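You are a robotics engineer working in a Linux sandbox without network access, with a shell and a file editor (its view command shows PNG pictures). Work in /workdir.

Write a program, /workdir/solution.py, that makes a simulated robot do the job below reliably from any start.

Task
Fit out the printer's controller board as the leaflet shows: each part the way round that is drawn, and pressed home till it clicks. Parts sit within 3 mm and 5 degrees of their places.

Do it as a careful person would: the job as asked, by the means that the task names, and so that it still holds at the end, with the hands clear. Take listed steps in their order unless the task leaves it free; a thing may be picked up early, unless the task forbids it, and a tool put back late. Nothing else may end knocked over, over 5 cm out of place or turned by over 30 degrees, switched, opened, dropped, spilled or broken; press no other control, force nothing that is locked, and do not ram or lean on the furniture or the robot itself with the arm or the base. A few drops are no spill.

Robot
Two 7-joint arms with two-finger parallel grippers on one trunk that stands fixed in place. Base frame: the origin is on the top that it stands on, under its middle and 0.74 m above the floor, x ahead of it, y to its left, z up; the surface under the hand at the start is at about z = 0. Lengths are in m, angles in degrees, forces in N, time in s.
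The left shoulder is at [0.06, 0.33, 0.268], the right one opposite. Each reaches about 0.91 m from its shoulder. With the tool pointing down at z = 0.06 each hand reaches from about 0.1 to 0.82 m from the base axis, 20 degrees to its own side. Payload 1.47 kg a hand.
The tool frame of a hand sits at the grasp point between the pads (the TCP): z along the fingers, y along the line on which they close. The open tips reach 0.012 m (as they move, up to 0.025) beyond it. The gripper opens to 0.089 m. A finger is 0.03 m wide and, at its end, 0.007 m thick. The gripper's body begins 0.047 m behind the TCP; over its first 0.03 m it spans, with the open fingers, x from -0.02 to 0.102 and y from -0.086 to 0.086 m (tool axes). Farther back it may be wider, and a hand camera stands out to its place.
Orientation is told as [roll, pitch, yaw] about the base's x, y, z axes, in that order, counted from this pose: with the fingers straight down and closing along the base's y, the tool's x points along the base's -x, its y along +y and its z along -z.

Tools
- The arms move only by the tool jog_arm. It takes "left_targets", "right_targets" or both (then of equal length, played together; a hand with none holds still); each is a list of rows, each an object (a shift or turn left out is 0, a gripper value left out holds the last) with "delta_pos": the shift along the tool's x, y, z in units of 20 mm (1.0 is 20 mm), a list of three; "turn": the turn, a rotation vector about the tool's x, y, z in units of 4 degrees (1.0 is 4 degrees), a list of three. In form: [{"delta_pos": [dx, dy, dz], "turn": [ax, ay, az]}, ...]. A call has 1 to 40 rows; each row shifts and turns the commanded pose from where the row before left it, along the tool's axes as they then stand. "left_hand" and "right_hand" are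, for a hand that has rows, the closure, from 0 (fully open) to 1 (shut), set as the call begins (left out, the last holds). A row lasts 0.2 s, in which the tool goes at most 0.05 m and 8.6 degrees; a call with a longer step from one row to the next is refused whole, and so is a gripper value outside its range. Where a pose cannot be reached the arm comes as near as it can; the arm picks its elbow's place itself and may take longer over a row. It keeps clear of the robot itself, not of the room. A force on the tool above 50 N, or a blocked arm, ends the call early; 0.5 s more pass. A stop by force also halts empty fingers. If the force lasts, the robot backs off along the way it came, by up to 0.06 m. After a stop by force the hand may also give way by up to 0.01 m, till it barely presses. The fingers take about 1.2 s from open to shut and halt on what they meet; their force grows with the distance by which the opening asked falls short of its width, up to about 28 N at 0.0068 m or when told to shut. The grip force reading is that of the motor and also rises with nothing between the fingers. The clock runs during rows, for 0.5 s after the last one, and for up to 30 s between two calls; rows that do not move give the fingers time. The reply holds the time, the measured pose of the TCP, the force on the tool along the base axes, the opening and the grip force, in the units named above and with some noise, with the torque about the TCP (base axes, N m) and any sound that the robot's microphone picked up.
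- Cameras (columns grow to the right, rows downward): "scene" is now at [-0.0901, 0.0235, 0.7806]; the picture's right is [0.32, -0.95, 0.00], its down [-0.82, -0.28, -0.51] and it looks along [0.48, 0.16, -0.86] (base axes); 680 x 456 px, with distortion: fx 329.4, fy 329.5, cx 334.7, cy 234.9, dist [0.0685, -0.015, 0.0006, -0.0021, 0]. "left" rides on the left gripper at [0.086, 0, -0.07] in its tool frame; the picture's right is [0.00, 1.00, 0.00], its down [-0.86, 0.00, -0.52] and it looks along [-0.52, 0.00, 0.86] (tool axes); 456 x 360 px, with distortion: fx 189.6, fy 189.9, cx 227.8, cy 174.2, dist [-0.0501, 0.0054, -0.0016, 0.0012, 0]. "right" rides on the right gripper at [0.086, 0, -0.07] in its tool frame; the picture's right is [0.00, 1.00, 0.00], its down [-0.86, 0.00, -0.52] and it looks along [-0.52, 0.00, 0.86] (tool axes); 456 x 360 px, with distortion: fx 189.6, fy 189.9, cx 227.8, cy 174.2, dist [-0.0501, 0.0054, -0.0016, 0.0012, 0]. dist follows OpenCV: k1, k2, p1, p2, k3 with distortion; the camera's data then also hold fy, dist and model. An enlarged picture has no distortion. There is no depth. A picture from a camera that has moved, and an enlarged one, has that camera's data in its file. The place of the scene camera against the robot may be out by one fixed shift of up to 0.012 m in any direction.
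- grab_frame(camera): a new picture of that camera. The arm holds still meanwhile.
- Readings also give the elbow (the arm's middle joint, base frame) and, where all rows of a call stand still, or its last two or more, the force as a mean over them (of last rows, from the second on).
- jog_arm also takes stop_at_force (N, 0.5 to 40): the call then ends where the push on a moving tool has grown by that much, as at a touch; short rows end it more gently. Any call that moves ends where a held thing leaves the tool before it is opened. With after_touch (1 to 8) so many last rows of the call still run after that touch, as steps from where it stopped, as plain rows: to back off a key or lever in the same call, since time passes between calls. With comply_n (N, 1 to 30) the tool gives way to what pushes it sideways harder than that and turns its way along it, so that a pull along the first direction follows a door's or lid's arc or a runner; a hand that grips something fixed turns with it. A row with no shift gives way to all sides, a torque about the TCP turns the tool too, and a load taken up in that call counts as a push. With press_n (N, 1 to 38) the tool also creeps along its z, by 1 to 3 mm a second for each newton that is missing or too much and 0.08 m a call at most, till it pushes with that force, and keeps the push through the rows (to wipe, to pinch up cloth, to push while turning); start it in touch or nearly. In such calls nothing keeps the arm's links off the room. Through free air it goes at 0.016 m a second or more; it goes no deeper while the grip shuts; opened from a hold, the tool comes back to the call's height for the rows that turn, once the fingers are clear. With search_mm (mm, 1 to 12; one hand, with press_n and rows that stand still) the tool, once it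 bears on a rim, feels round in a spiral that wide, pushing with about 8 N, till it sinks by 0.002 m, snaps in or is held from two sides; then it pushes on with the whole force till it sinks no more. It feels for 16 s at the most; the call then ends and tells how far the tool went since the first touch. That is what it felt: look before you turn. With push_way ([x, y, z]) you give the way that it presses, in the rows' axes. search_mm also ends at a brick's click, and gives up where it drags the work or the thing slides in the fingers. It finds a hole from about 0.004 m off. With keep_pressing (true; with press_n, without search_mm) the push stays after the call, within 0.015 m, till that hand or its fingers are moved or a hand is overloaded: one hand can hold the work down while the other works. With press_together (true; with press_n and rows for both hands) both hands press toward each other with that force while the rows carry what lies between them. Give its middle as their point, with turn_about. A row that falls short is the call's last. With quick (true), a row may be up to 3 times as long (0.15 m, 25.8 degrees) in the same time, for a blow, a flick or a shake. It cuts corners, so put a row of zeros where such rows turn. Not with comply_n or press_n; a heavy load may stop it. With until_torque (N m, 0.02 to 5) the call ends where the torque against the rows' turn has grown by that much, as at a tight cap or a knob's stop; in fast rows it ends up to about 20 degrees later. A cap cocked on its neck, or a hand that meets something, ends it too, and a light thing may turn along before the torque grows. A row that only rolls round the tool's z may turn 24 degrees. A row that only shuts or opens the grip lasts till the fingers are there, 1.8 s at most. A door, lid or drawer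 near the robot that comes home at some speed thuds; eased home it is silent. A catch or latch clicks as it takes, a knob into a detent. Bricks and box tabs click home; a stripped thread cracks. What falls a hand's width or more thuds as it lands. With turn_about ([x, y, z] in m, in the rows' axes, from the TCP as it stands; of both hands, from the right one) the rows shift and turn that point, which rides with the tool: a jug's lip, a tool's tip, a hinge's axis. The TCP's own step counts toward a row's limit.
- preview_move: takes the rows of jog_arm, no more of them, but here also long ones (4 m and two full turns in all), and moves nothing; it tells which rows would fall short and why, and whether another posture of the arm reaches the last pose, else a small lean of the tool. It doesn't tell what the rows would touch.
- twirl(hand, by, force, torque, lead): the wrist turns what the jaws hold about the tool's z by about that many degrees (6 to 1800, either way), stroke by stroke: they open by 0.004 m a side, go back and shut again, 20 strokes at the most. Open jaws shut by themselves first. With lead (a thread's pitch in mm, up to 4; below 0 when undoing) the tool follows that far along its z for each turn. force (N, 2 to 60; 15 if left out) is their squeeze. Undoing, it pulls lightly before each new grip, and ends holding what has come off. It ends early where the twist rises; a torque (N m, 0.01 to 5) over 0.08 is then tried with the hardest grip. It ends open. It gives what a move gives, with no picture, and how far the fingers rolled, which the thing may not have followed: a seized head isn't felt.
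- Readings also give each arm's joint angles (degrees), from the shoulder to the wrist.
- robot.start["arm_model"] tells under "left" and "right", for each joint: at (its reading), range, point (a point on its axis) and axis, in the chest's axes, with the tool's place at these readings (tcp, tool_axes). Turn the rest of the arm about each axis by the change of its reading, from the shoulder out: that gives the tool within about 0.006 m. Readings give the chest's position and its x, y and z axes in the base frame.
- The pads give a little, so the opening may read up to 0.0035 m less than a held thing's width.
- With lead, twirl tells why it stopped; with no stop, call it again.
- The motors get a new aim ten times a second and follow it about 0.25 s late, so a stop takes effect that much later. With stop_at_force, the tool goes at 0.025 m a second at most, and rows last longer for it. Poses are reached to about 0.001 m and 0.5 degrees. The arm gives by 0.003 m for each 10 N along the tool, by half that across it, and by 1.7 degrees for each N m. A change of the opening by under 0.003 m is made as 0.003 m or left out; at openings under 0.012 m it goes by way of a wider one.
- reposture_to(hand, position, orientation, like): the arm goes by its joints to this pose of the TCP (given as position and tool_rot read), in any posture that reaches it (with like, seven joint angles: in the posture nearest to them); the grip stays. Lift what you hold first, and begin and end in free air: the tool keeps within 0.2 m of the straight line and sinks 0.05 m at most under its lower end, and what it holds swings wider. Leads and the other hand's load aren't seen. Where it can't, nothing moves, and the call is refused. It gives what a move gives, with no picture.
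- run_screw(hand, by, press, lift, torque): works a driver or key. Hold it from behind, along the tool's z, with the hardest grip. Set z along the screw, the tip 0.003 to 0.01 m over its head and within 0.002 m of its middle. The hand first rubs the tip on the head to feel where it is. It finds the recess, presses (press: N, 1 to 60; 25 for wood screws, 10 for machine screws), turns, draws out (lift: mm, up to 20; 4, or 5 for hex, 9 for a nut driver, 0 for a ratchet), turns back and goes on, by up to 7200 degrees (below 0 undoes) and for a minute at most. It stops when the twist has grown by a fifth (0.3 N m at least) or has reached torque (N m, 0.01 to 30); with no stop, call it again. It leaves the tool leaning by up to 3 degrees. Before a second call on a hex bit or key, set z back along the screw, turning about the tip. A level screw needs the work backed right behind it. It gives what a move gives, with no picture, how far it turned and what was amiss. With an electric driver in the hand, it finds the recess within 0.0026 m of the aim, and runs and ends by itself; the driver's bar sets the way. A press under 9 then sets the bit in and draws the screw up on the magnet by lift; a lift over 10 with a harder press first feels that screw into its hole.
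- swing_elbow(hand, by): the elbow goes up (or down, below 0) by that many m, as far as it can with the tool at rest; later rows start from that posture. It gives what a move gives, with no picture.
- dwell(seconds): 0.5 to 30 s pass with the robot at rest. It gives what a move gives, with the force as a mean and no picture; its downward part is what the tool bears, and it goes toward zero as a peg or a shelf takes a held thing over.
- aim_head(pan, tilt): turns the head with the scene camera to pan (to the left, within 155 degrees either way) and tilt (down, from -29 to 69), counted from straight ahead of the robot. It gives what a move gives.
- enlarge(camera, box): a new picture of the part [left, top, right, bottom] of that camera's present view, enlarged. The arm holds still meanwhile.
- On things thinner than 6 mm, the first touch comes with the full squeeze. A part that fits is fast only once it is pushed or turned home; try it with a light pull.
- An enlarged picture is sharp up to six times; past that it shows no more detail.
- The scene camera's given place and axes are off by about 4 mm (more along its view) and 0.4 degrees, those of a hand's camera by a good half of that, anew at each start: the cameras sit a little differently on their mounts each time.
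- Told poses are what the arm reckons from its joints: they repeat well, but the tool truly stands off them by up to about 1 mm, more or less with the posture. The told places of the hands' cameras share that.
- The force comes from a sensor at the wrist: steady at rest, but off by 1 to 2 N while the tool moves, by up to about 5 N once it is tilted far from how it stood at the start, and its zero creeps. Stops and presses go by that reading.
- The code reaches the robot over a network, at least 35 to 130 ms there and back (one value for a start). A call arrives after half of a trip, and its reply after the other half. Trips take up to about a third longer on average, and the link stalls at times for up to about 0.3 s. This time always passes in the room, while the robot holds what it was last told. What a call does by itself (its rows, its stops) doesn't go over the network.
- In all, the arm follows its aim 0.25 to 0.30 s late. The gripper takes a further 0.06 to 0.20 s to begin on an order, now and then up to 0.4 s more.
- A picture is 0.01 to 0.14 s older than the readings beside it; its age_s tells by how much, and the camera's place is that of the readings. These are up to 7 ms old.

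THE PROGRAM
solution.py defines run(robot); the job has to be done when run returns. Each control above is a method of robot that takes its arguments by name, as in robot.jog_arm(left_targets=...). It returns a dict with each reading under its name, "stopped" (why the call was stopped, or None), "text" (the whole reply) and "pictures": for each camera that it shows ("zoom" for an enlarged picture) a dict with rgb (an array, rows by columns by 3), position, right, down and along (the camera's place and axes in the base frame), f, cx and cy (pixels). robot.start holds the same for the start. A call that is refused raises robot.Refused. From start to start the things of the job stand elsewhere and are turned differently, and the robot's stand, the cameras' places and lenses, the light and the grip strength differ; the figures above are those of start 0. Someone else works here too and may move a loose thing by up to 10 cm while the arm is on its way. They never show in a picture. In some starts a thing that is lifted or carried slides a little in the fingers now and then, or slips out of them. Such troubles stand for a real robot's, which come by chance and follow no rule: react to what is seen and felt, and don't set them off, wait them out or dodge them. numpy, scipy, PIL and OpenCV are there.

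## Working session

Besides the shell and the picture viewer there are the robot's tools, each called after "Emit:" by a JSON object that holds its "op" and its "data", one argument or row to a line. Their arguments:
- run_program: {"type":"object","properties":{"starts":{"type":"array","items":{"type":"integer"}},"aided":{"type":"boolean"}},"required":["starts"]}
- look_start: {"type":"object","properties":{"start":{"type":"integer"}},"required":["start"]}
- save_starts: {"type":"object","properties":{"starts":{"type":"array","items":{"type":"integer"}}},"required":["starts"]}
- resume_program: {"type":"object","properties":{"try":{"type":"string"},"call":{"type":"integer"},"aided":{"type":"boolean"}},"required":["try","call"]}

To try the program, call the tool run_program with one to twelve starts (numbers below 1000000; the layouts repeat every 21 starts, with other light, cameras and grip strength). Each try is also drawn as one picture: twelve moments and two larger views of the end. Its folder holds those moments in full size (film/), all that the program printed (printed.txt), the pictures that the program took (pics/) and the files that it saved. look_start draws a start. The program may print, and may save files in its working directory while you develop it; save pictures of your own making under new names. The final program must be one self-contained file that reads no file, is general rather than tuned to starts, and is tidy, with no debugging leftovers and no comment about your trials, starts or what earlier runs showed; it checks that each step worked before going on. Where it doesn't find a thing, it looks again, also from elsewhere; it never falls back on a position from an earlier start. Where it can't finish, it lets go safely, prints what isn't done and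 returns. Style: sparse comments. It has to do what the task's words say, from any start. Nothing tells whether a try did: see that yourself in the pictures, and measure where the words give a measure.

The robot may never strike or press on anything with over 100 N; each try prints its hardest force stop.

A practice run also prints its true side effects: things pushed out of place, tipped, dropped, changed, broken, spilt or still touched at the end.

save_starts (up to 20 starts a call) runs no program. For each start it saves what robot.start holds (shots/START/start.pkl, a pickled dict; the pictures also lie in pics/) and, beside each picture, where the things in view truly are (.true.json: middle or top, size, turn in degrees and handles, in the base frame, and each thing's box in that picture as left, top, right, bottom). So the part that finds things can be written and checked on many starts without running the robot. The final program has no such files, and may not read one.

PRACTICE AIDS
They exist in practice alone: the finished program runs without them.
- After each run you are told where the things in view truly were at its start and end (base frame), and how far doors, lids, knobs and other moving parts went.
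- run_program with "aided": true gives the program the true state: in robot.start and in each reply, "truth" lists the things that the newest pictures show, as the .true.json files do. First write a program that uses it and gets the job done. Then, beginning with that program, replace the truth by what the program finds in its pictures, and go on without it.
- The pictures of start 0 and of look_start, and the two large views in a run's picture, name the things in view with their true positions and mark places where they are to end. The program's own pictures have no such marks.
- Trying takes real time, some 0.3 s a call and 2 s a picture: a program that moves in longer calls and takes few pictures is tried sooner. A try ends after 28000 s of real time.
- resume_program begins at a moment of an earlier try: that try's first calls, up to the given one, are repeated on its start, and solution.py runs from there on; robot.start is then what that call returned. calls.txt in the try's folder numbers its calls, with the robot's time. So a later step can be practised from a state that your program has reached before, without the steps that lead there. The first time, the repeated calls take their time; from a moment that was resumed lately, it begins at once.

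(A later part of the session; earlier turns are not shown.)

```bash
cd /workdir && cat src/e_vision.py
```

```text
# ---------------------------------------------------------------- vision

def ramp(v, lo, hi):
    return np.clip((v - lo) / (hi - lo), 0, 1)


def tints_of(rgb):
    """How much each pixel speaks for each colour, from -1 to 1."""
    rgb = rgb.astype(np.float32)
    top, low = (functools.reduce(pick, cv2.split(rgb)) for pick in (np.maximum, np.minimum))
    plain = rgb[(top - low < 0.2 * top) & (top > 60)]
    grey = np.median(plain, 0) if len(plain) > 0.15 * top.size else np.full(3, 130, np.float32)
    rgb = rgb * (grey.mean() / grey)
    hue, sat, top = cv2.split(cv2.cvtColor(rgb, cv2.COLOR_RGB2HSV))
    vivid, light = ramp(sat * top / (top + 25), 0.08, 0.28), top / grey.mean()
    glare = ramp(light, 1.05, 1.15) * ramp(top, 190, 240) * (1 - vivid)
    out = [2 * vivid * ramp(180 - np.abs(np.abs(hue - h) - 180), 1.5 * w, 0.7 * w) - 1 + 0.9 * glare for h, w in HUES.values()]
    out.append(2 * ramp(light, 0.75, 0.45) * ramp(sat * top, 45, 22) - 1)
    bright = min(1.25, 250 / grey.mean())
    out.append((1 - vivid) * (ramp(light, 1.02, max(bright, 1.1)) + 0.9) - 0.9 - 0.8 * ramp(light, 0.6, 0.35))
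    out.append(0.6 * ramp(np.abs(np.log(light + 1e-3)), 0.12, 0.4) * (1 - vivid) - 0.8 * vivid)
    out.append(out[-1] - 1.2 * ramp(light, 0.55, 0.35))
    out.append(1.3 * ramp(sat, 0.04, 0.14) * ramp(np.abs(hue - 125), 60, 40) - 0.3 + 0.3 * glare)
    return np.array(out, np.float32)


class Picture:
    """A pinhole picture, with the things that may block the view in it."""

    def __init__(self, rgb, f, centre, T, blockers, balls):
        self.rgb, self.f, self.centre, self.T = rgb, f, np.array(centre, float), T
        self.blockers, self.balls = blockers, balls
        self.eye, self.size, self.cues = T[:3, 3], np.array(rgb.shape[1::-1]), None

    def of(self, *things):
        """The picture as a view of these things, which then do not count as blocking it."""
        others = {key: blocker for key, blocker in self.blockers.items() if key not in things}
        return Picture(self.rgb, self.f, self.centre, self.T, others, self.balls)

    def project(self, pts):
        c = (pts - self.eye) @ self.T[:3, :3]
        return c[..., :2] / np.maximum(c[..., 2:], 1e-3) * self.f + self.centre

    def ground(self, uv, z=0.0):
        ray = np.concatenate([(uv - self.centre) / self.f, np.ones_like(uv[..., :1])], -1) @ self.T[:3, :3].T
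        return self.eye + ray * (z - self.eye[2]) / np.minimum(ray[..., 2:], -1e-3)

    def pixel(self, point):
        """The size of a pixel at that point."""
        return max((point - self.eye) @ self.T[:3, 2], 0.02) / self.f

    def framed(self, pts, border=1):
        uv = self.project(pts)
        return ((uv > border) & (uv < self.size - 1 - border)).all(-1)

    def shows(self, pts, border=1):
        keep = self.framed(pts, border)
        if len(self.balls):
            to, way = self.balls[:, :3] - self.eye, unit(pts - self.eye)
            along = np.clip(way @ to.T, 0, norm(pts - self.eye)[:, None])
            keep &= ((to ** 2).sum(1) - 2 * along * (way @ to.T) + along ** 2 > self.balls[:, 3] ** 2).all(1)
        for shape, T in self.blockers.values():
            local = apply(inv(T), np.vstack([pts[keep], self.eye]))
            keep[keep] = ~shape.hides(local[:-1], local[-1])
        return keep

    def window(self, point, reach, pixel):
        """The surroundings of a point, at no finer a scale than the given pixel size."""
        half = 1.25 * reach / self.pixel(point) + 4
        lo = np.clip(self.project(point) - half, 0, self.size - 8).astype(int)
        hi = np.clip(self.project(point) + half, lo + 8, self.size).astype(int)
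        k = min(1.0, self.pixel(point) / pixel)
        k = max(k, 6 / (hi - lo).min())
        rgb = cv2.resize(self.rgb[lo[1]:hi[1], lo[0]:hi[0]], None, fx=k, fy=k, interpolation=cv2.INTER_AREA)
        ray = unit(point - self.eye)

        def off_line(p):
            return norm(p - self.eye - ray * np.clip((p - self.eye) @ ray, 0, norm(point - self.eye))[..., None])

        near = {key: (shape, T) for key, (shape, T) in self.blockers.items()
                if off_line(apply(T, shape.middle)) < shape.radius + reach}
        balls = self.balls[off_line(self.balls[:, :3]) < self.balls[:, 3] + reach]
        return Picture(rgb, self.f * k, (self.centre - lo + 0.5) * k - 0.5, self.T, near, balls)

    def evidence(self):
        """The colour maps, then maps of the edges that run in each of eight directions."""
        if self.cues is None:
            soft = cv2.GaussianBlur(self.rgb.astype(np.float32), (0, 0), 0.6)
            gx, gy = cv2.Sobel(soft, -1, 1, 0) / 8, cv2.Sobel(soft, -1, 0, 1) / 8
            level = 0.035 * cv2.blur(soft.max(2), (5, 5)) + 2.5
            edges = []
            for a in np.arange(8) * np.pi / 8:
                across, along = norm(gx * np.cos(a) + gy * np.sin(a)), norm(gy * np.cos(a) - gx * np.sin(a))
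                g = np.maximum(across - along, 0) / level
                edges.append(g * g / (1 + g * g))
            edges = [e - 0.7 * cv2.blur(e, (9, 9)) - 0.08 for e in edges]
            self.cues = np.pad(np.concatenate([tints_of(self.rgb), np.array(edges, np.float32)]), ((0, 0), (1, 1), (1, 1)))
        return self.cues

    def blank(self, level):
        """Wipes the evidence wherever the view of the plane at that height is blocked."""
        cells = np.maximum(self.size // 3, 1)
        uv = (grid(np.arange(cells[1]), np.arange(cells[0]))[:, ::-1] + 0.5) * self.size / cells - 0.5
        clear = np.float32(self.shows(self.ground(uv, level), -1)).reshape(cells[::-1])
        self.evidence()[:, 1:-1, 1:-1] *= cv2.resize(clear, self.rgb.shape[1::-1])

    def outline(self, shape, T):
        """The visible edge points of a shape, where they fall in the picture, and the normals there."""
        pts, way = shape.outline(apply(inv(T), self.eye))
        pts, way = apply(T, pts), way @ T[:3, :3].T
        uv = self.project(pts)
        run = (self.project(pts + way * 1e-4) - uv) / 1e-4 * self.pixel(apply(T, shape.middle))
        return pts, uv, unit(run)[:, ::-1] * (1, -1), np.minimum(norm(run), 1)


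def samples(pic, shape, T):
    """Points of the shape that face the camera, the map of evidence that each is read from, and their weights."""
    pts, _, normal, length = pic.outline(shape, T)
    spots, area, colour = shape.surface(apply(inv(T), pic.eye))
    way = np.round(np.arctan2(normal[:, 1], normal[:, 0]) / np.pi * 8).astype(int) % 8 + len(COLOURS)
    weight = np.r_[length * shape.step / shape.radius / 6, area / shape.radius ** 2 / 1.5]
    return np.vstack([pts, apply(T, spots)]), np.r_[way, colour], weight


def read(pic, pts, layer, shifts=np.zeros((1, 3))):
    R = pic.T[:3, :3].astype(np.float32)
    c = (np.float32(pts - pic.eye) @ R).T[:, None] + (np.float32(shifts) @ R).T[:, :, None]
    u, v = (np.clip(c[i] / np.maximum(c[2], 1e-3) * pic.f + (pic.centre[i] + 1.5), 0, pic.size[i] + 1).astype(np.int32)
            for i in (0, 1))
    cues = pic.evidence()
    return cues.take((np.int32(layer) * cues.shape[1] + v) * cues.shape[2] + u)


def rate(pic, shape, T):
    """How well the picture bears out the shape at T, and how much of it is in view."""
    pts, layer, weight = samples(pic, shape, T)
    clear = pic.shows(pts)
    return read(pic, pts[clear], layer[clear])[0] @ weight[clear], weight[clear].sum() / (weight.sum() + 1e-9)


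def slide(pic, shape, T, shifts):
    """The best rating of the shape among the shifts, and the pose; a few points sift out the hopeless ones first."""
    pts, layer, weight = samples(pic, shape, T)
    for count, keep in ((40, len(shifts) // 5), (160, 30)):
        if len(shifts) > 150:
            few = np.searchsorted(np.cumsum(weight), spaced(0, weight.sum(), weight.sum() / count))
            shifts = shifts[np.argpartition(-read(pic, pts[few], layer[few], shifts).sum(1), keep)[:keep]]
    marks = read(pic, pts, layer, shifts) @ weight
    return marks.max(), shifted(T, shifts[marks.argmax()])


def fit(views, T, spread, slack, prior=None):
    """Pulls a shape's edges onto those in the pictures, from up to slack away; views are (picture, shape).

    spread is a 6 x n basis of the likely errors of the prior pose: shifts and turns about the shape's middle.
    Returns the pose and the share of the visible edges that were found in the last view.
    """
    prior = T if prior is None else prior
    pivot, found = views[0][1].middle, 0.0
    for shrink in (1, 1, 0.7, 0.5, 0.35, 0.25, 0.25):
        mid = apply(T, pivot)
        rows, misses, weights = [], [], []
        for pic, shape in views:
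            pts, uv, normal, length = pic.outline(shape, T)
            keep, found = pic.shows(pts) & (length > 0.3), 0.0
            if keep.sum() < 8:
                continue
            pts, uv, normal = pts[keep], uv[keep], normal[keep]
            depth = (pts - pic.eye) @ pic.T[:3, 2]
            width = max(slack * shrink / pic.pixel(mid), 1.0)
            miss, trust = nearest_edges(pic, uv, normal, width)
            pull = np.c_[normal, -((uv - pic.centre) * normal).sum(1) / pic.f] @ pic.T[:3, :3].T
            rows.append(np.c_[pull, np.cross(pts - mid, pull)] @ spread)
            misses.append(miss * depth / pic.f)
            noise = np.hypot(0.25 * MM, 0.8 * pic.pixel(mid)) * max(1, len(pts) / 40) ** 0.5
            weights.append(trust / (1 + (miss / width * 1.5) ** 2) ** 2 / noise ** 2)
            found = np.mean((trust > 0.3) & (np.abs(miss) < max(1.0, 0.3 * MM / pic.pixel(mid))))
        if not rows:
            break
        J, miss, w = np.vstack(rows), np.concatenate(misses), np.concatenate(weights)
        off = np.r_[mid - apply(prior, pivot), Rotation.from_matrix(T[:3, :3] @ prior[:3, :3].T).as_rotvec()]
        step = spread @ np.linalg.solve((J.T * w) @ J + np.eye(J.shape[1]), (J.T * w) @ miss - np.linalg.pinv(spread) @ off)
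        R = Rotation.from_rotvec(step[3:]).as_matrix()
        T = pose(R, mid + step[:3] - R @ mid) @ T
    return T, found


def nearest_edges(pic, uv, normal, width):
    """For each point, how far along its normal the likeliest edge lies (pixels), and how clear that is."""
    t = np.arange(-np.ceil(2 * width) - 2, np.ceil(2 * width) + 2.1, 0.5)
    strip = 0
    for aside in (-1, 0, 1):
        at = np.float32((uv + aside * normal[:, ::-1] * (1, -1))[:, None] + t[:, None] * normal[:, None])
        strip = strip + cv2.remap(pic.rgb, at, None, cv2.INTER_LINEAR, borderMode=cv2.BORDER_REPLICATE) / np.float32(3)
    g = norm(strip[:, 3:] - strip[:, :-3]) / (0.06 * (strip[:, 3:] + strip[:, :-3]).max(2) + 6)
    t = (t[3:] + t[:-3])[1:-1] / 2
    before, peak, after = g[:, :-2], g[:, 1:-1], g[:, 2:]
    clear = peak ** 2 / (1 + peak ** 2) * (peak >= before) * (peak > after)
    pick = np.arange(len(uv)), np.argmax(clear * peak ** 0.3 * np.exp(-0.5 * (t / width) ** 2), 1)
    fine = 0.25 * (after - before)[pick] / np.maximum((2 * peak - before - after)[pick], 1e-6)
    return t[pick[1]] + np.clip(fine, -0.25, 0.25), clear[pick]


def doubt(shift, turn, R=np.eye(3)):
    """A basis for fit: likely shifts (mm) along and turns (degrees) about the axes R."""
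    S = np.kron(np.eye(2), R) * np.r_[np.multiply(shift, MM), np.radians(turn)]
    return S[:, norm(S.T) > 0]


def shortlist(pic, shape, guesses, shifts, keep, step=0.0):
    """The best few distinct poses among the guesses and their shifts, which are a step apart."""
    mid = apply(guesses[0], shape.middle)
    view = pic.window(mid, shape.radius + norm(shifts).max(), 0.75 * max(step, shape.step))
    view.blank(mid[2])
    best = []
    for _, T in sorted((slide(view, shape, T, shifts) for T in guesses), key=lambda t: -t[0]):
        if len(best) < keep and all(angle(T, S) > 15 or gap(T, S) > shape.radius / 2 for S in best):
            best.append(T)
    return best


def refine(pic, shape, T, spread):
    """The pose fitted to the picture: (rating, pose, share seen)."""
    view = pic.window(apply(T, shape.middle), shape.radius + 3 * shape.step, 0.3 * shape.step)
    T = fit([(view, shape)], T, spread, shape.step)[0]
    mark, seen = rate(view, shape, T)
    return mark, T, seen


def likeness(pic, kind, T):
    """How well the picture bears out both the outline and the colours of a part at T: about 0.3 if it is there, else near 0."""
    view = pic.window(apply(T, kind.shape.middle), kind.shape.radius + 3 * kind.shape.step, 0.3 * kind.shape.step)
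    pts, layer, weight = samples(view, kind.shape, T)
    clear, edge, marks = weight * view.shows(pts), layer >= len(COLOURS), read(view, pts, layer)[0]
    edges, colours, chief = (marks[some] @ clear[some] / (clear[some].sum() + 1e-9)
                             for some in (edge, ~edge, layer == COLOURS.index(kind.colour)))
    return max(edges, 0) * ramp(colours + chief, -0.8, 1.2) * ramp(clear.sum() / weight.sum(), 0.2, 0.8)


def swung(T, shape, turns):
    """The pose turned about the shape's middle by rotation vectors (degrees)."""
    mid = apply(T, shape.middle)
    return pose(Rotation.from_rotvec(turns, degrees=True).as_matrix(), mid) @ shifted(T, -mid)


def spun(T, shape, yaws):
    return swung(T, shape, np.outer(yaws, Z))


def stitch(pics):
    """One picture from tiles that were taken from one place."""
    f = min(p.f for p in pics)
    lo = np.min([-p.centre * f / p.f for p in pics], 0)
    hi = np.max([(p.size - 1 - p.centre) * f / p.f for p in pics], 0)
    rgb = np.zeros((*(hi - lo).astype(int)[::-1], 3), np.uint8)
    rgb[:] = np.median(pics[len(pics) // 2].rgb, (0, 1))
    for p in pics:
        k = f / p.f
        cv2.warpAffine(p.rgb, np.c_[k * np.eye(2), -k * p.centre - lo], rgb.shape[1::-1], rgb, borderMode=cv2.BORDER_TRANSPARENT)
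    return Picture(rgb, f, -lo, pics[0].T, pics[0].blockers, pics[0].balls)


def disc_of_shifts(radius, step):
    n = max(0, np.ceil(radius / step))
    shifts = grid(*[np.arange(-n, n + 1) * step] * 2, [0])
    return shifts[norm(shifts) < max(radius, 0) + 0.7 * step]


def turned(kind, at, rests, step):
    """All the ways in which a thing may lie at a place, told apart to about that step."""
    turn = 360 / kind.turns if all(rest[2, 2] > 0.9 for rest in rests) else 360
    yaws = np.linspace(0, turn, int(turn / np.degrees(1.8 * step / kind.shape.radius)) + 1, endpoint=False)
    return np.concatenate([flat(at[0], at[1], yaws, at[2]) @ rest for rest in rests])


def locate(pic, kind, at, radius, rests, keep=4):
    """Searches the table around a place for a thing of this kind: (rating, pose, share seen)."""
    shape = kind.shape
    step = max(0.9 * shape.rough.step, 1.2 * pic.pixel(at))
    starts = shortlist(pic, shape.rough, turned(kind, at, rests, step), disc_of_shifts(radius, step), keep)
    if shape.rough is not shape:
        near = disc_of_shifts(1.2 * step, 0.9 * shape.step)
        starts = [shortlist(pic, shape, spun(T, shape, (-5, -2.5, 0, 2.5, 5)), near, 1)[0] for T in starts]
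    spread = doubt((5, 5, 0.5 + pic.pixel(at) / MM), (0.5, 0.5, 10))
    return max((refine(pic, shape, T, spread) for T in starts), key=lambda t: t[0])


def sweep(pic, kind, at, radius):
    """Searches a wide stretch of the table for one of the large things: (rating, pose, share seen)."""
    rough = kind.shape.rough
    shifts = grid(*[spaced(-0.17, 0.17, rough.step)] * 2, [0])
    tiles = [p for p in disc_of_shifts(radius - 0.15, 0.33) + at if pic.framed(p, -0.2 / pic.pixel(p))]
    found = [T for p in tiles for T in shortlist(pic, rough, turned(kind, p, kind.usual, rough.step), shifts, 2)]
    found.sort(key=lambda T: -refine(pic, rough, T, doubt((5, 5, 2), (0, 0, 10)))[0])
    return max((locate(pic, kind, apply(T, rough.middle) * (1, 1, 0), 0.06, kind.usual, 2) for T in found[:3]),
               key=lambda t: t[0], default=(0, None, 0))


def comb(pic, kind, at, half, keep):
    """The likeliest poses of a part that lies on any of its sides in a square around a place."""
    step = max(kind.shape.rough.step, min(0.0022, half / 10))
    shifts = grid(*[spaced(-half, half, step)] * 2, [0])
    return shortlist(pic, kind.shape.rough, turned(kind, at, kind.sides, 1.3 * step), shifts, keep, step)


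def tumble(pic, shape, starts):
    """Tips, turns and shifts rough poses, ever more finely, to where they match the picture best."""
    for form, by in ((shape.rough, 22), (shape.rough, 13), (shape.rough, 7), (shape, 3))[:3 + (shape.rough is not shape)]:
        step, range_ = max(form.step, 0.0016), norm(apply(starts[0], shape.middle) - pic.eye)
        nearer = np.arange(-1, 2) * step * range_ / shape.radius if shape.rough is not shape else [0]
        shifts = grid(*[np.arange(-3, 4) * 0.7 * step] * 2, nearer) @ pic.T[:3, :3].T
        guesses = np.concatenate([swung(T, shape, by * grid(*[(0, -1, 1)] * 3)) for T in starts])
        starts = shortlist(pic, form, guesses, shifts, len(starts), step)
    return [refine(pic, shape, T, doubt((3, 3, 3), (8, 8, 8)))[1] for T in starts]


def hints(pic, kind, at, radius):
    """Places on the table, near the given one, where the picture has the colour of this part; the best first."""
    size = np.prod(np.sort(kind.shape.hi - kind.shape.lo)[1:]) ** 0.5
    cell = size / 12
    side = np.arange(-radius - size, radius + size, cell)
    cells = (grid(side, side, [0.036 if kind.colour == 'white' else 0.008]) + at).reshape(len(side), len(side), 3)
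    small = pic.window(at, 2 * (radius + size), cell)
    plan = cv2.remap(small.rgb, np.float32(small.project(cells)), None, cv2.INTER_LINEAR, borderMode=cv2.BORDER_REPLICATE)
    tints = ramp(tints_of(plan), -0.1, 1) if kind.colour != 'white' else tints_of(plan) / 2 + 0.5
    if kind.colour == 'white':
        light = np.log(plan.max(2) + np.float32(10))
        speck = cv2.morphologyEx(light, cv2.MORPH_CLOSE, cv2.getStructuringElement(cv2.MORPH_ELLIPSE, (7, 7))) - light
        strength = cv2.GaussianBlur(speck, (0, 0), 1) - 2 * cv2.blur(speck, (25, 25))
    else:
        tint = tints[COLOURS.index(kind.colour)]
        strength = cv2.GaussianBlur(tint, (0, 0), 3) - cv2.GaussianBlur(tint, (0, 0), 12)
    strength *= ramp(cv2.blur(1 - tints[:len(HUES) + 1].max(0), (37, 37)), 0.25, 0.6)
    top = (strength == cv2.dilate(strength, np.ones((9, 9)))) & (strength > 0.03)
    places = cells[top][np.argsort(-strength[top])]
    places = places[pic.shows(places) & (norm((places - at)[:, :2]) < radius + cell)]
    return places * (1, 1, 0) + at[2] * Z
```

```bash
cd /workdir && cat src/f_space.py src/g_rig.py
```

```text
# ---------------------------------------------------------------- clearance

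# Balls (x, y, z, radius) that cover each link of the left arm, in the link's axes; the right arm is its mirror image.
LINKS = {1: [(0, 0, 0, 58), (0, -60, 0, 62), (0, -50, 65, 60), (0, -15, 135, 58)],
         2: [(0, 0, 195, 52), (25, 0, 250, 54), (52, 0, 293, 52)],
         3: [(0, 45, 0, 50), (0, 88, 0, 50), (-35, 90, 50, 50), (-70, 72, 100, 52), (-77, 20, 122, 54)],
         4: [(0, 0, -160, 46), (0, 25, -105, 50), (0, 52, -50, 44), (0, 50, 0, 46)],
         5: [(0, 0, 0, 46), (-40, 0, 0, 48), (-76, 0, 0, 48), (-76, 0, 50, 46)]}
BODY = [(0, 0, -150, 48), *[(2, y, z, 36) for y in (-22, 22) for z in (-118, -90)],
        *[(4, y, -66, 28) for y in (-28, 0, 28)], *[(-44, -5, z, 22) for z in (-90, -112)],
        (94, 0, -81, 27), (66, 0, -102, 15), (45, 0, -122, 15)]
COLUMN = [(0, 0, z, r) for z, r in ((-255, 66), (-215, 60), (-170, 58), (-120, 58), (-65, 60))]
FOOT = [(*spot, z, 21) for spot in 33 * rot(2, np.arange(0, 360, 30))[:, :2, 0] for z in (14, 36)]
MAST = [(x, 0, 88, 40) for x in (44, 10, -25, -60, -95)] + [(10 - z / 6, 0, z, 45) for z in range(150, 800, 55)]
PARK, PARK_ASIDE = np.array([[turn, -12, 0, 40, 0, 150, 0.0] for turn in (20, -70)])


def hand_balls(width):
    """Balls that cover the hand: the small ones are its fingers."""
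    tip, half = tip_reach(width) / MM, width / MM / 2
    side = [(x, half + 3.4, tip - z, 3.6) for x in np.linspace(-12.4, 12.4, 6) for z in (3.5, 8.5)]
    side += [(x, half + 3.4, tip - z, 3.8) for x in (-12.4, 12.4) for z in (14, 20, 26, 32)]
    side += [(x, half + y, tip - 1.2, 1.2) for x in (-14.3, 14.3) for y in (1.2, 5.6)]
    side += [(x, half + 7.5, tip - z, 7) for x in (-4, 4) for z in (15.5, 24, 32)]
    side += [(x, y, z, 12) for x in (-6, 6) for y, z in ((half + 11, tip - 44), (half + 27, tip - 53), (half + 41, tip - 64))]
    side = np.array(side)
    return np.vstack([BODY, side, side * (1, -1, 1, 1)]) * MM


def place(T, balls):
    at = apply(T, balls[:, :3])
    return np.concatenate([at, np.broadcast_to(balls[:, 3:], at.shape[:-1] + (1,))], -1)


def arm_balls(hand, q):
    F, mirror = frames(hand, q), np.array([1, -SIGN[hand][0], 1, 1]) * MM
    return np.concatenate([place(F[i], balls * mirror) for i, balls in LINKS.items()], -2)


def column_balls(hand):
    return place(pose(p=SHOULDER[hand]), np.array(COLUMN) * MM)


def load_balls(shape):
    half = (shape.hi - shape.lo) / 2
    if shape.radius < 0.05:
        return np.array([[*shape.middle, shape.radius]])
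    spots = grid(spaced(-half[0], half[0], 0.02), spaced(-half[1], half[1], 0.02), [0]) + shape.middle
    return np.c_[spots, np.full(len(spots), 0.016)]


def boxes_of(thing):
    """The boxes (pose, low corner, high corner) that an arm must stay out of."""
    shape, T = thing.shape, thing.T
    if thing.kind is LEAFLET:
        return [(T, (-0.22, 0, -0.3), (0.22, 0.305, 0.006)), (T @ inv(LEAFLET.usual[0]), (-0.26, 0.16, 0), (0.26, 0.6, 0.32))]
    if thing.kind.large:
        return [(T, lo, hi) for lo, hi in shape.bounds if (hi - lo).min() > MM]
    return [(T, shape.lo, shape.hi)]


def apart(a, b):
    """The least gap between two sets of balls."""
    d = norm(a[..., :, None, :3] - b[..., None, :, :3]) - a[..., :, None, 3] - b[..., None, :, 3]
    return d.min((-1, -2))


class Space:
    """What one arm has to keep clear of: the table, the things, the robot, and all beyond the known work area."""

    def __init__(self, hand, things, balls, area, barred=()):
        self.hand, self.column, self.barred = hand, column_balls(hand), barred
        self.balls = np.vstack([np.array(FOOT + MAST) * MM, balls])
        boxes = [b for thing in things for b in boxes_of(thing)] or [(np.eye(4), -Z, -Z)]
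        self.boxes = inv(np.array([T @ pose(p=np.add(lo, hi) / 2) for T, lo, hi in boxes]))
        self.half = np.array([np.subtract(hi, lo) / 2 for _, lo, hi in boxes])
        self.sides = rot(2, np.arange(0, 360, 15.0))[:, :, 0]
        self.hull = (np.array(area) @ self.sides.T).max(0)

    def inside(self, p):
        return (self.hull - p @ self.sides.T).min(-1)

    def room(self, balls, table=True):
        """How much room the balls have, up to about 0.1 m; without table, the small ones may touch that."""
        p, r = balls[..., :3], balls[..., 3]
        spots = p.reshape(-1, 3)
        mid, reach = (spots.min(0) + spots.max(0)) / 2, norm(np.ptp(spots, axis=0)) / 2 + r.max() + 0.1
        d = np.minimum(self.inside(p) + 0.24, np.where(table | (r > 0.01), p[..., 2], 1.0))
        near = norm(np.maximum(np.abs(self.boxes[:, :3, :3] @ mid + self.boxes[:, :3, 3]) - self.half, 0)) < reach
        if near.any():
            local = (p @ self.boxes[near, :3, :3].reshape(-1, 3).T).reshape(*r.shape, -1, 3) + self.boxes[near, :3, 3]
            d = np.minimum(d, norm(np.maximum(np.abs(local) - self.half[near], 0)).min(-1))
        near = self.balls[norm(self.balls[:, :3] - mid) - self.balls[:, 3] < reach]
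        return np.minimum((d - r).min(-1), apart(balls, near) if len(near) else 1.0)

    def hand_room(self, T, width, table=True):
        balls = hand_balls(width)
        balls[:, 3] += np.where(balls[:, 3] > 0.01, 4 * MM, 0)
        balls = place(T, balls)
        return np.minimum(self.room(balls, table), apart(balls, self.column) - 5 * MM)

    def arm_room(self, q, extra):
        """The room of the links, and of the hand (extra: its balls) against its own arm."""
        links, hand = arm_balls(self.hand, q), place(forward(self.hand, q), extra)
        own = np.minimum(apart(links[..., 12:, :], self.column), apart(links[..., 14:, :], links[..., :4, :]))
        return np.min([self.room(links) - 0.015, own - 0.01, apart(hand, links[..., :13, :]) - 0.01], 0)

    def stance(self, path, near, width):
        """The easiest clear postures along tool poses, leaning to those near a given one; None if there are none."""
        qs = postures(self.hand, path[0], margin=9)
        for q in self.barred:
            qs = qs[np.abs(qs - q).max(1) > 30]
        if not len(qs):
            return None
        qs = qs[np.argsort(strain(self.hand, qs) + norm(qs - near) / 250)]
        body = hand_balls(width)[:len(BODY)]
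        for some in np.array_split(qs, len(qs) // 24 + 1):
            for q in some[self.arm_room(some, body) > 0.004][::4]:
                along = self.along(q, path, width)
                if along is not None:
                    return along
        return None

    def along(self, q, path, width):
        """The postures along tool poses from a given one, if they are clear; else None."""
        qs = follow(self.hand, q, path)
        return qs if qs is not None and self.arm_room(qs, hand_balls(width)[:len(BODY)]).min() > 0 else None

    def route(self, start, goal, balls, rng, shunned=(), margin=0.03, low=False):
        """Postures to pass, in straight joint moves, on a clear way from one to the other; None if none is found.

        It keeps away from the middles of the shunned moves. A low way keeps the tool near the table and over the work area.
        """
        tools = forward(self.hand, np.array([start, goal]))[:, :3, 3]
        ceiling, border = tools[:, 2].max() + 0.15, min(self.inside(tools).min(), 0) - 0.07

        def room(q):
            T = forward(self.hand, q)
            hand, tool = place(T, balls), T[..., :3, 3]
            high = (hand[..., 2] - hand[..., 3]).min(-1) - 0.05
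            if low:
                high = np.min([high, ceiling - tool[..., 2], self.inside(tool) - border], 0)
            for a, b in shunned:
                high = np.where(norm(q - (a + b) / 2) < 0.35 * norm(b - a), -1, high)
            return np.min([self.arm_room(q, balls) + 0.02, self.room(hand), apart(hand, self.column), high], 0)

        def free(a, b):
            f = np.linspace(0, 1, int(np.abs(b - a).max() / 3) + 2)[:, None]
            qs = a + f * (b - a)
            need = np.minimum(margin, np.min([ends[i] + np.abs(qs - q).max(1) / 3000 for i, q in enumerate((start, goal))], 0))
            return all((room(qs[i::4]) > need[i::4]).all() for i in range(min(4, len(qs))))

        ends = np.minimum(room(np.array([start, goal])), margin) - 0.004
        if free(start, goal):
            return [goal]
        mix = rng.random((600 if low else 300, 2)) ** (1, 5 if low else 1.5)
        vias = start + mix[:, :1] * (goal - start)
        vias[:, [1, 3, 5]] += mix[:, 1:] * (PARK - vias)[:, [1, 3, 5]]
        vias = np.clip(vias + rng.normal(0, 40, vias.shape) * rng.random((len(vias), 1)), LOW + 12, HIGH - 12)
        vias = vias[np.argsort(norm(vias - start) + norm(vias - goal))]
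        vias = vias[room(vias) > margin + 0.01]
        for via in vias[:50]:
            if free(start, via) and free(via, goal):
                return [via, goal]
        trees = [[start]], [[goal]]
        for i in range((150 if low else 500) if len(vias) else 0):
            aim = vias[rng.integers(len(vias))] + rng.normal(0, 25, 7)
            path = min(trees[i % 2], key=lambda path: norm(path[-1] - aim))
            via = np.clip(path[-1] + unit(aim - path[-1]) * rng.uniform(8, 50), LOW + 10, HIGH - 10)
            if free(path[-1], via):
                trees[i % 2].append(path + [via])
                rest = min(trees[1 - i % 2], key=lambda path: norm(path[-1] - via))
                if free(via, rest[-1]):
                    stops, way = (path + [via] + rest[::-1])[::1 - 2 * (i % 2)], []
                    while len(stops) > 1:
                        stops = stops[next((j for j in range(len(stops) - 1, 1, -1) if free(stops[0], stops[j])), 1):]
                        way.append(stops[0])
                    return way
        return None


def legs(hand, start, goal):
    """Stops along a straight move of the joints, between which the tool stays near a straight line."""
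    for count in range(1, 9):
        stops = np.linspace(start, goal, count + 1)
        paths = forward(hand, np.linspace(stops[:-1], stops[1:], 9))[..., :3, 3]
        sag = (np.minimum(paths[0], paths[-1]) - paths)[..., 2].max()
        if norm(paths - np.linspace(paths[0], paths[-1], 9)).max() < 0.12 and sag < 0.03:
            break
    return stops[1:]


def strain(hand, q):
    """How awkward postures are: near the joints' stops, with a low or swung elbow, a wrist bent back, or nearly singular."""
    F = frames(hand, q)
    ease = np.linalg.svd(jacobian(hand, F) / np.repeat([0.3, 1], 3)[:, None], compute_uv=False)[..., -1]
    stops = (((2 * q - LOW - HIGH) / (HIGH - LOW)) ** 8).sum(-1)
    wrist = ramp(q[..., 5], 25, -5) + ramp(np.abs(q[..., 4]), 90, 140) + ramp(q[..., 3], 45, 30)
    return 2 * stops + 0.15 / (ease + 0.02) + 6 * (0.57 - F[3][..., 2, 3]) + (q[..., 2] / 100) ** 2 + 1.5 * wrist


# ---------------------------------------------------------------- the robot

class Trouble(Exception):
    """A step did not go as planned."""


class Refusal(Trouble):
    """The robot refused a call."""


def camera_pose(data):
    return pose(Rotation.from_matrix(np.transpose([data['right'], data['down'], data['along']])).as_matrix(), data['position'])


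class Arm:
    """One arm with its hand and camera. It is the base of the thing that it holds.

    The tool follows its commanded pose (aim) in steps of about a millimetre, so moves are reckoned from the aim.
    """

    def __init__(self, rig, hand):
        self.rig, self.hand, self.holds_at = rig, hand, 0.0
        self.aim, self.rest, self.barred = self.T, PARK, []
        self.mount = inv(self.T) @ camera_pose(rig.read['pictures'][hand])

    def reading(self, name):
        return np.array(self.rig.read[f'{self.hand}_{name}'], float)

    @property
    def T(self):
        return pose(Rotation.from_euler('xyz', self.reading('tool_rot'), degrees=True).as_matrix() @ DOWN, self.reading('position'))

    @property
    def q(self):
        return self.reading('joint angles')

    @property
    def width(self):
        return float(self.reading('width'))

    @property
    def force(self):
        return self.reading('contact_force')

    @property
    def other(self):
        return next(arm for arm in self.rig.arms if arm is not self)

    @property
    def load(self):
        return next((thing for thing in self.rig.things if thing.base is self), None)

    @property
    def hold(self):
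        return Grip(self.load.own, self.holds_at, 0.0)

    def balls(self):
        """Balls that cover the hand and its load, in the tool's frame."""
        load = [place(self.load.own, load_balls(self.load.shape))] if self.load else []
        return np.vstack([hand_balls(self.width), *load])

    def space(self, *ignored, other=None):
        """The room of this arm, without the given things, and with the other arm parked or in the given posture."""
        mate, other = self.other.hand, self.other.rest if other is None else other
        hand = place(forward(mate, other), hand_balls(self.other.width)[::2])
        things = [thing for thing in self.rig.things if thing not in ignored and thing.base not in self.rig.arms]
        balls = np.vstack([column_balls(mate), arm_balls(mate, other), hand])
        # The robot keeps its arms well off each other's shoulder.
        balls[:len(COLUMN) + len(LINKS[1]), 3] += 0 if self.rig.troubles % 2 else 0.015
        return Space(self.hand, things, balls, self.rig.area, self.barred)

    def command(self, tool, aim, **args):
        """Makes a move that is to end at this aim; returns why it stopped early, if it did."""
        reply = self.rig.call(tool, **args)
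        stopped = reply['stopped']
        self.aim = self.T if stopped or any('out of reach' in key for key in reply) else aim
        for arm in self.rig.arms:
            if arm.load and arm.width < 0.4 * arm.holds_at:
                raise self.rig.lose(arm.load, 'slipped out of the fingers')
        return stopped

    def jog(self, path=(), still=1, width=None, **options):
        poses = [self.aim, *path]
        steps = [inv(a) @ b for a, b in zip(poses, path)]
        rows = [{'delta_pos': (T[:3, 3] / 0.02).tolist(),
                 'turn': (Rotation.from_matrix(T[:3, :3]).as_rotvec(degrees=True) / 4).tolist()} for T in steps]
        if width is not None:
            options[f'{self.hand}_hand'] = float(np.clip(1 - width / OPEN, 0, 1))
        return self.command('jog_arm', poses[-1], **{f'{self.hand}_targets': rows + [{}] * still}, **options)

    def move(self, T, step=0.025, **options):
        n = int(np.clip(np.ceil(max(gap(self.aim, T) / step, angle(self.aim, T) / 6)), 1, 37))
        return self.jog(between(self.aim, T, np.arange(1, n + 1) / n), **options)

    def toward(self, T, **options):
        """A straight move through free air, as far as the arm gets."""
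        stopped = self.move(T, **options)
        if stopped:
            self.barred.append(self.q)
            raise Trouble(stopped)

    def go(self, T, tolerance=1.3, **options):
        """A straight move through free air, corrected if the tool is not within tolerance (mm) of the pose."""
        for _ in range(3):
            self.toward(T, **options)
            if gap(self.T, T) < tolerance * MM and angle(self.T, T) < 0.3 + 0.5 * tolerance:
                return
            note('resync', diff(T, self.T), v=2)  #D
            self.aim = self.T
        if gap(self.T, T) > (tolerance + 2) * MM:
            self.barred.append(self.q)
            raise Trouble('a pose is out of reach')

    def feel(self, T, step, force):
        """A slow straight move that ends at a touch; returns whether it touched."""
        way = unit((T - self.aim)[:3, 3])
        stopped = self.move(T, step, stop_at_force=force)
        if stopped and 'line' in stopped:
            self.aim = shifted(T, way * ((self.T - T)[:3, 3] @ way))
        return bool(stopped)

    def back_off(self, by):
        self.toward(backed(self.T, by), still=0)

    def grip(self, width):
        self.jog(width=width)

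    def bear(self, force, zero):
        """Leans on what the tool touches so that it pushes back straight up with that force, allowing for the arm's give."""
        J, more = jacobian(self.hand, frames(self.hand, self.q)), force * Z - (self.force - zero)
        give = J @ J[:3].T @ more / 900 + np.r_[more * (0.13, 0.13, 0.26) * MM, 0, 0, 0]
        T = pose(Rotation.from_rotvec(-give[3:]).as_matrix() @ self.aim[:3, :3], self.aim[:3, 3] - give[:3])
        return self.move(T, step=0.003, still=2)

    def rock(self, about, by):
        """Tips the tool to and fro about the x and the y axis of a frame, without lifting it."""
        tips = [pose(rot(axis, side * by)) for axis in (0, 1) for side in (1, 1, 0, -1, -1, 0)]
        return self.jog([about @ tip @ inv(about) @ self.aim for tip in tips], still=2)

    def relax(self):
        self.move(self.T, step=0.005)

    def reposture(self, q):
        """A straight move of the joints; returns whether the robot took it on."""
        T = forward(self.hand, q)
        turn = Rotation.from_matrix(T[:3, :3] @ DOWN).as_euler('xyz', degrees=True)
        try:
            stopped = self.command('reposture_to', T, hand=self.hand, position=T[:3, 3].tolist(),
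                                   orientation=turn.tolist(), like=q.tolist())
        except Refusal:
            note('refused', self.hand[0], self.q, q)  #D
            return False
        note('rep', self.hand[0], q, 'off', np.abs(self.q - q).max(), T[:3, 3] * 1000, v=2)  #D
        if stopped:
            raise Trouble(stopped)
        return True

    def edge_on(self, q):
        """Gets part of the way along a move of the joints that the robot refuses as a whole."""
        step = q - self.q
        while np.abs(step).max() > 20:
            step = step / 2
            if self.reposture(self.q + step):
                return
        note('trace', step)  #D
        stopped = self.jog(forward(self.hand, self.q + np.linspace(0, step, 13)[1:]), stop_at_force=10)
        if stopped:
            raise Trouble(stopped)

    def wend(self, q):
        """Goes to a posture by a clear way, and finds a new one where the robot refuses a leg or strays from it."""
        refused = []
        for _ in range(14):
            way = 0 < len(refused) < 3 and self.route(q, refused) or self.route(q)
            if not way:
                break
            for stop in [stop for a, b in zip([self.q, *way], way) for stop in legs(self.hand, a, b)]:
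                if not self.reposture(stop):
                    refused.append((self.q, stop))
                    if len(refused) > 2:
                        self.edge_on(stop)
                    break
                if np.abs(self.q - stop).max() > 30:
                    break
            if np.abs(self.q - q).max() <= 30 and gap(self.T, forward(self.hand, q)) < 0.015 and angle(self.T, forward(self.hand, q)) < 4:
                return
        raise Trouble('there is no clear way for the arm')

    def route(self, q, shunned=()):
        balls, space = self.balls(), self.space(other=self.other.q)
        tips = [[x, 0, 0.012, self.width / 2 + 0.016] for x in (-0.006, 0.006)]
        find = functools.partial(space.route, self.q, q, np.vstack([balls[balls[:, 3] > 0.01], tips]), self.rig.rng, shunned)
        return self.load and find(low=True) or find() or find(margin=0.014)

    def travel(self, q):
        """Goes to a posture; the other arm parks first if it is empty and in the way."""
        mate = self.other
        if not mate.load and not mate.parked():
            there = np.vstack([arm_balls(self.hand, q), place(forward(self.hand, q), self.balls())])
            if apart(there, np.vstack([arm_balls(mate.hand, mate.q), place(mate.T, mate.balls())])) < 0.2 or not self.route(q):
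                mate.park()
        self.barred.append(q)
        self.wend(q)
        self.barred.pop()

    def parked(self):
        return np.abs(self.q - self.rest)[:6].max() < 15

    def park(self):
        if not self.parked():
            self.wend(np.r_[self.rest[:6], np.clip(self.q[6], -120, 120)])

    def look(self, point, reach):
        """An enlarged picture of all within reach of a point."""
        lens = self.rig.lenses[self.hand]
        size = np.array(lens['rgb'].shape[1::-1])
        c = apply(inv(self.T @ self.mount), point)
        uv = c[:2] / max(c[2], 0.02)
        half = size * np.clip(reach / max(c[2], 0.02) * lens['f'] / size[1], 1 / 12, 0.49)
        centre = np.clip(uv * (1 + lens['dist'][0] * min(uv @ uv, 2)) * lens['f'] + (lens['cx'], lens['cy']), half, size - half)
        return self.rig.zoom(self.hand, np.r_[centre - half, centre + half])

    def calibrate(self):
        """Finds where the camera sits on the hand, from the edges of the fingers."""
        views = []
        for width in (0.06, 0.02):
            self.jog(still=5, width=width)
            pic = self.look(apply(self.T, 0.01 * Z), width / 2 + 0.024).of(self)
            views.append((pic, fingers(round(self.width, 4))))
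        pic, shape = views[1]
        shifts = grid(*[np.arange(-4, 4.1, 0.8) * MM] * 2, [0]) @ pic.T[:3, :3].T
        T = slide(pic.window(apply(self.T, shape.middle), 0.05, 0.5 * MM), shape, self.T, shifts)[1]
        for slack in (2.0, 0.8):
            T, found = fit(views, T, doubt((3, 3, 3), (0.25, 0.25, 0.25)), slack * MM, self.T)
        self.mount = inv(T) @ self.T @ self.mount
        # The fingers' rounded edges make them look nearer than they are.
        self.mount[:3, 3] += 1.5 * MM * unit(self.mount[:3, 3] - 0.02 * Z)
        note('mount', self.hand, diff(self.T, T), found)  #D
        show('mount', [(p, s, T) for p, s in views])  #D


class Rig:
    """The robot, and what is known of the things around it."""

    def __init__(self, robot):
        self.robot, self.read, self.things = robot, dict(robot.start), []
        self.lenses, self.rng = dict(robot.start['pictures']), np.random.default_rng(0)
        self.arms = [Arm(self, hand) for hand in HANDS]
        self.extent = [*SHOULDER.values(), *(arm.T[:3, 3] for arm in self.arms)]
        self.bare, self.unseen = np.zeros((2, 0, 3))
        self.skews, self.lost, self.clicks, self.troubles = [], [], 0, 0

    def call(self, tool, **args):
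        try:
            reply = getattr(self.robot, tool)(**args)
        except self.robot.Refused as refusal:
            raise Refusal(f'{tool} was refused: {refusal}')
        self.read.update(reply)
        trace(self, tool, args, reply)  #D
        self.clicks += any(sound in str(reply.get('heard')) for sound in ('snap', 'click'))
        return reply

    def lose(self, thing, how):
        """Forgets where a thing is, so that it is sought around there first; returns the trouble to raise."""
        self.unseen = thing.middle * (1, 1, 0) + disc_of_shifts(0.12, 0.04)
        self.things = [other for other in self.things if thing not in (other, other.base)]
        self.lost.append(Thing(thing.kind, thing.T))
        return Trouble(f'the {thing.kind.name} {how}')

    def count_troubles(self, count):
        """The more has gone wrong with the part in hand, the more the choices are varied."""
        self.troubles = count
        for arm in self.arms:
            arm.rest = PARK_ASIDE if count % 4 > 1 else PARK
            if count % 4 == 0:
                arm.barred.clear()

    def jitter(self):
        return 0.5 * self.troubles * self.rng.random()

    def all(self, kind):
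        return [thing for thing in self.things if thing.kind is kind]

    @property
    def board(self):
        return self.all(BOARD)[0]

    def on_board(self):
        return [thing for thing in self.things if thing.base and thing.base in self.all(BOARD)]

    @property
    def skew(self):
        """By how much the head's camera misplaces things on the table."""
        return np.mean(self.skews, 0) if self.skews else np.zeros(3)

    @property
    def area(self):
        """Points that span the work area."""
        return self.extent + [thing.middle for thing in self.things if thing.kind is not LEAFLET]

    def zoom(self, camera, box):
        data = self.call('enlarge', camera=camera, box=[int(v) for v in box])['pictures']['zoom']
        T = shifted(camera_pose(data), self.skew)
        blockers = {thing: (thing.shape, thing.T) for thing in self.things if thing.kind is not CARD}
        balls = [np.array(FOOT + MAST[:3]) * MM * (1, 1, 1, 0.7)]
        for arm in self.arms:
            blockers[arm] = fingers(round(arm.width, 4)), arm.T
            hand, links = hand_balls(arm.width), arm_balls(arm.hand, arm.q)
            if arm.hand == camera:
                T, hand, links = arm.T @ arm.mount, hand[len(BODY):], links[:12]
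            balls += [column_balls(arm.hand), place(arm.T, hand[hand[:, 3] > 0.01]), links]
        return Picture(np.ascontiguousarray(data['rgb']), data['f'], (data['cx'], data['cy']), T, blockers, np.vstack(balls))

    def overview(self, camera):
        """The view of a camera, enlarged three times; of a hand's camera, only what lies beyond the gripper."""
        size = np.array(self.lenses[camera]['rgb'].shape[1::-1])
        tiles = grid(range(3), range(3 if camera == 'scene' else 2)) * size * 0.325
        return stitch([self.zoom(camera, np.r_[corner, corner + size * 0.35]) for corner in tiles])
```

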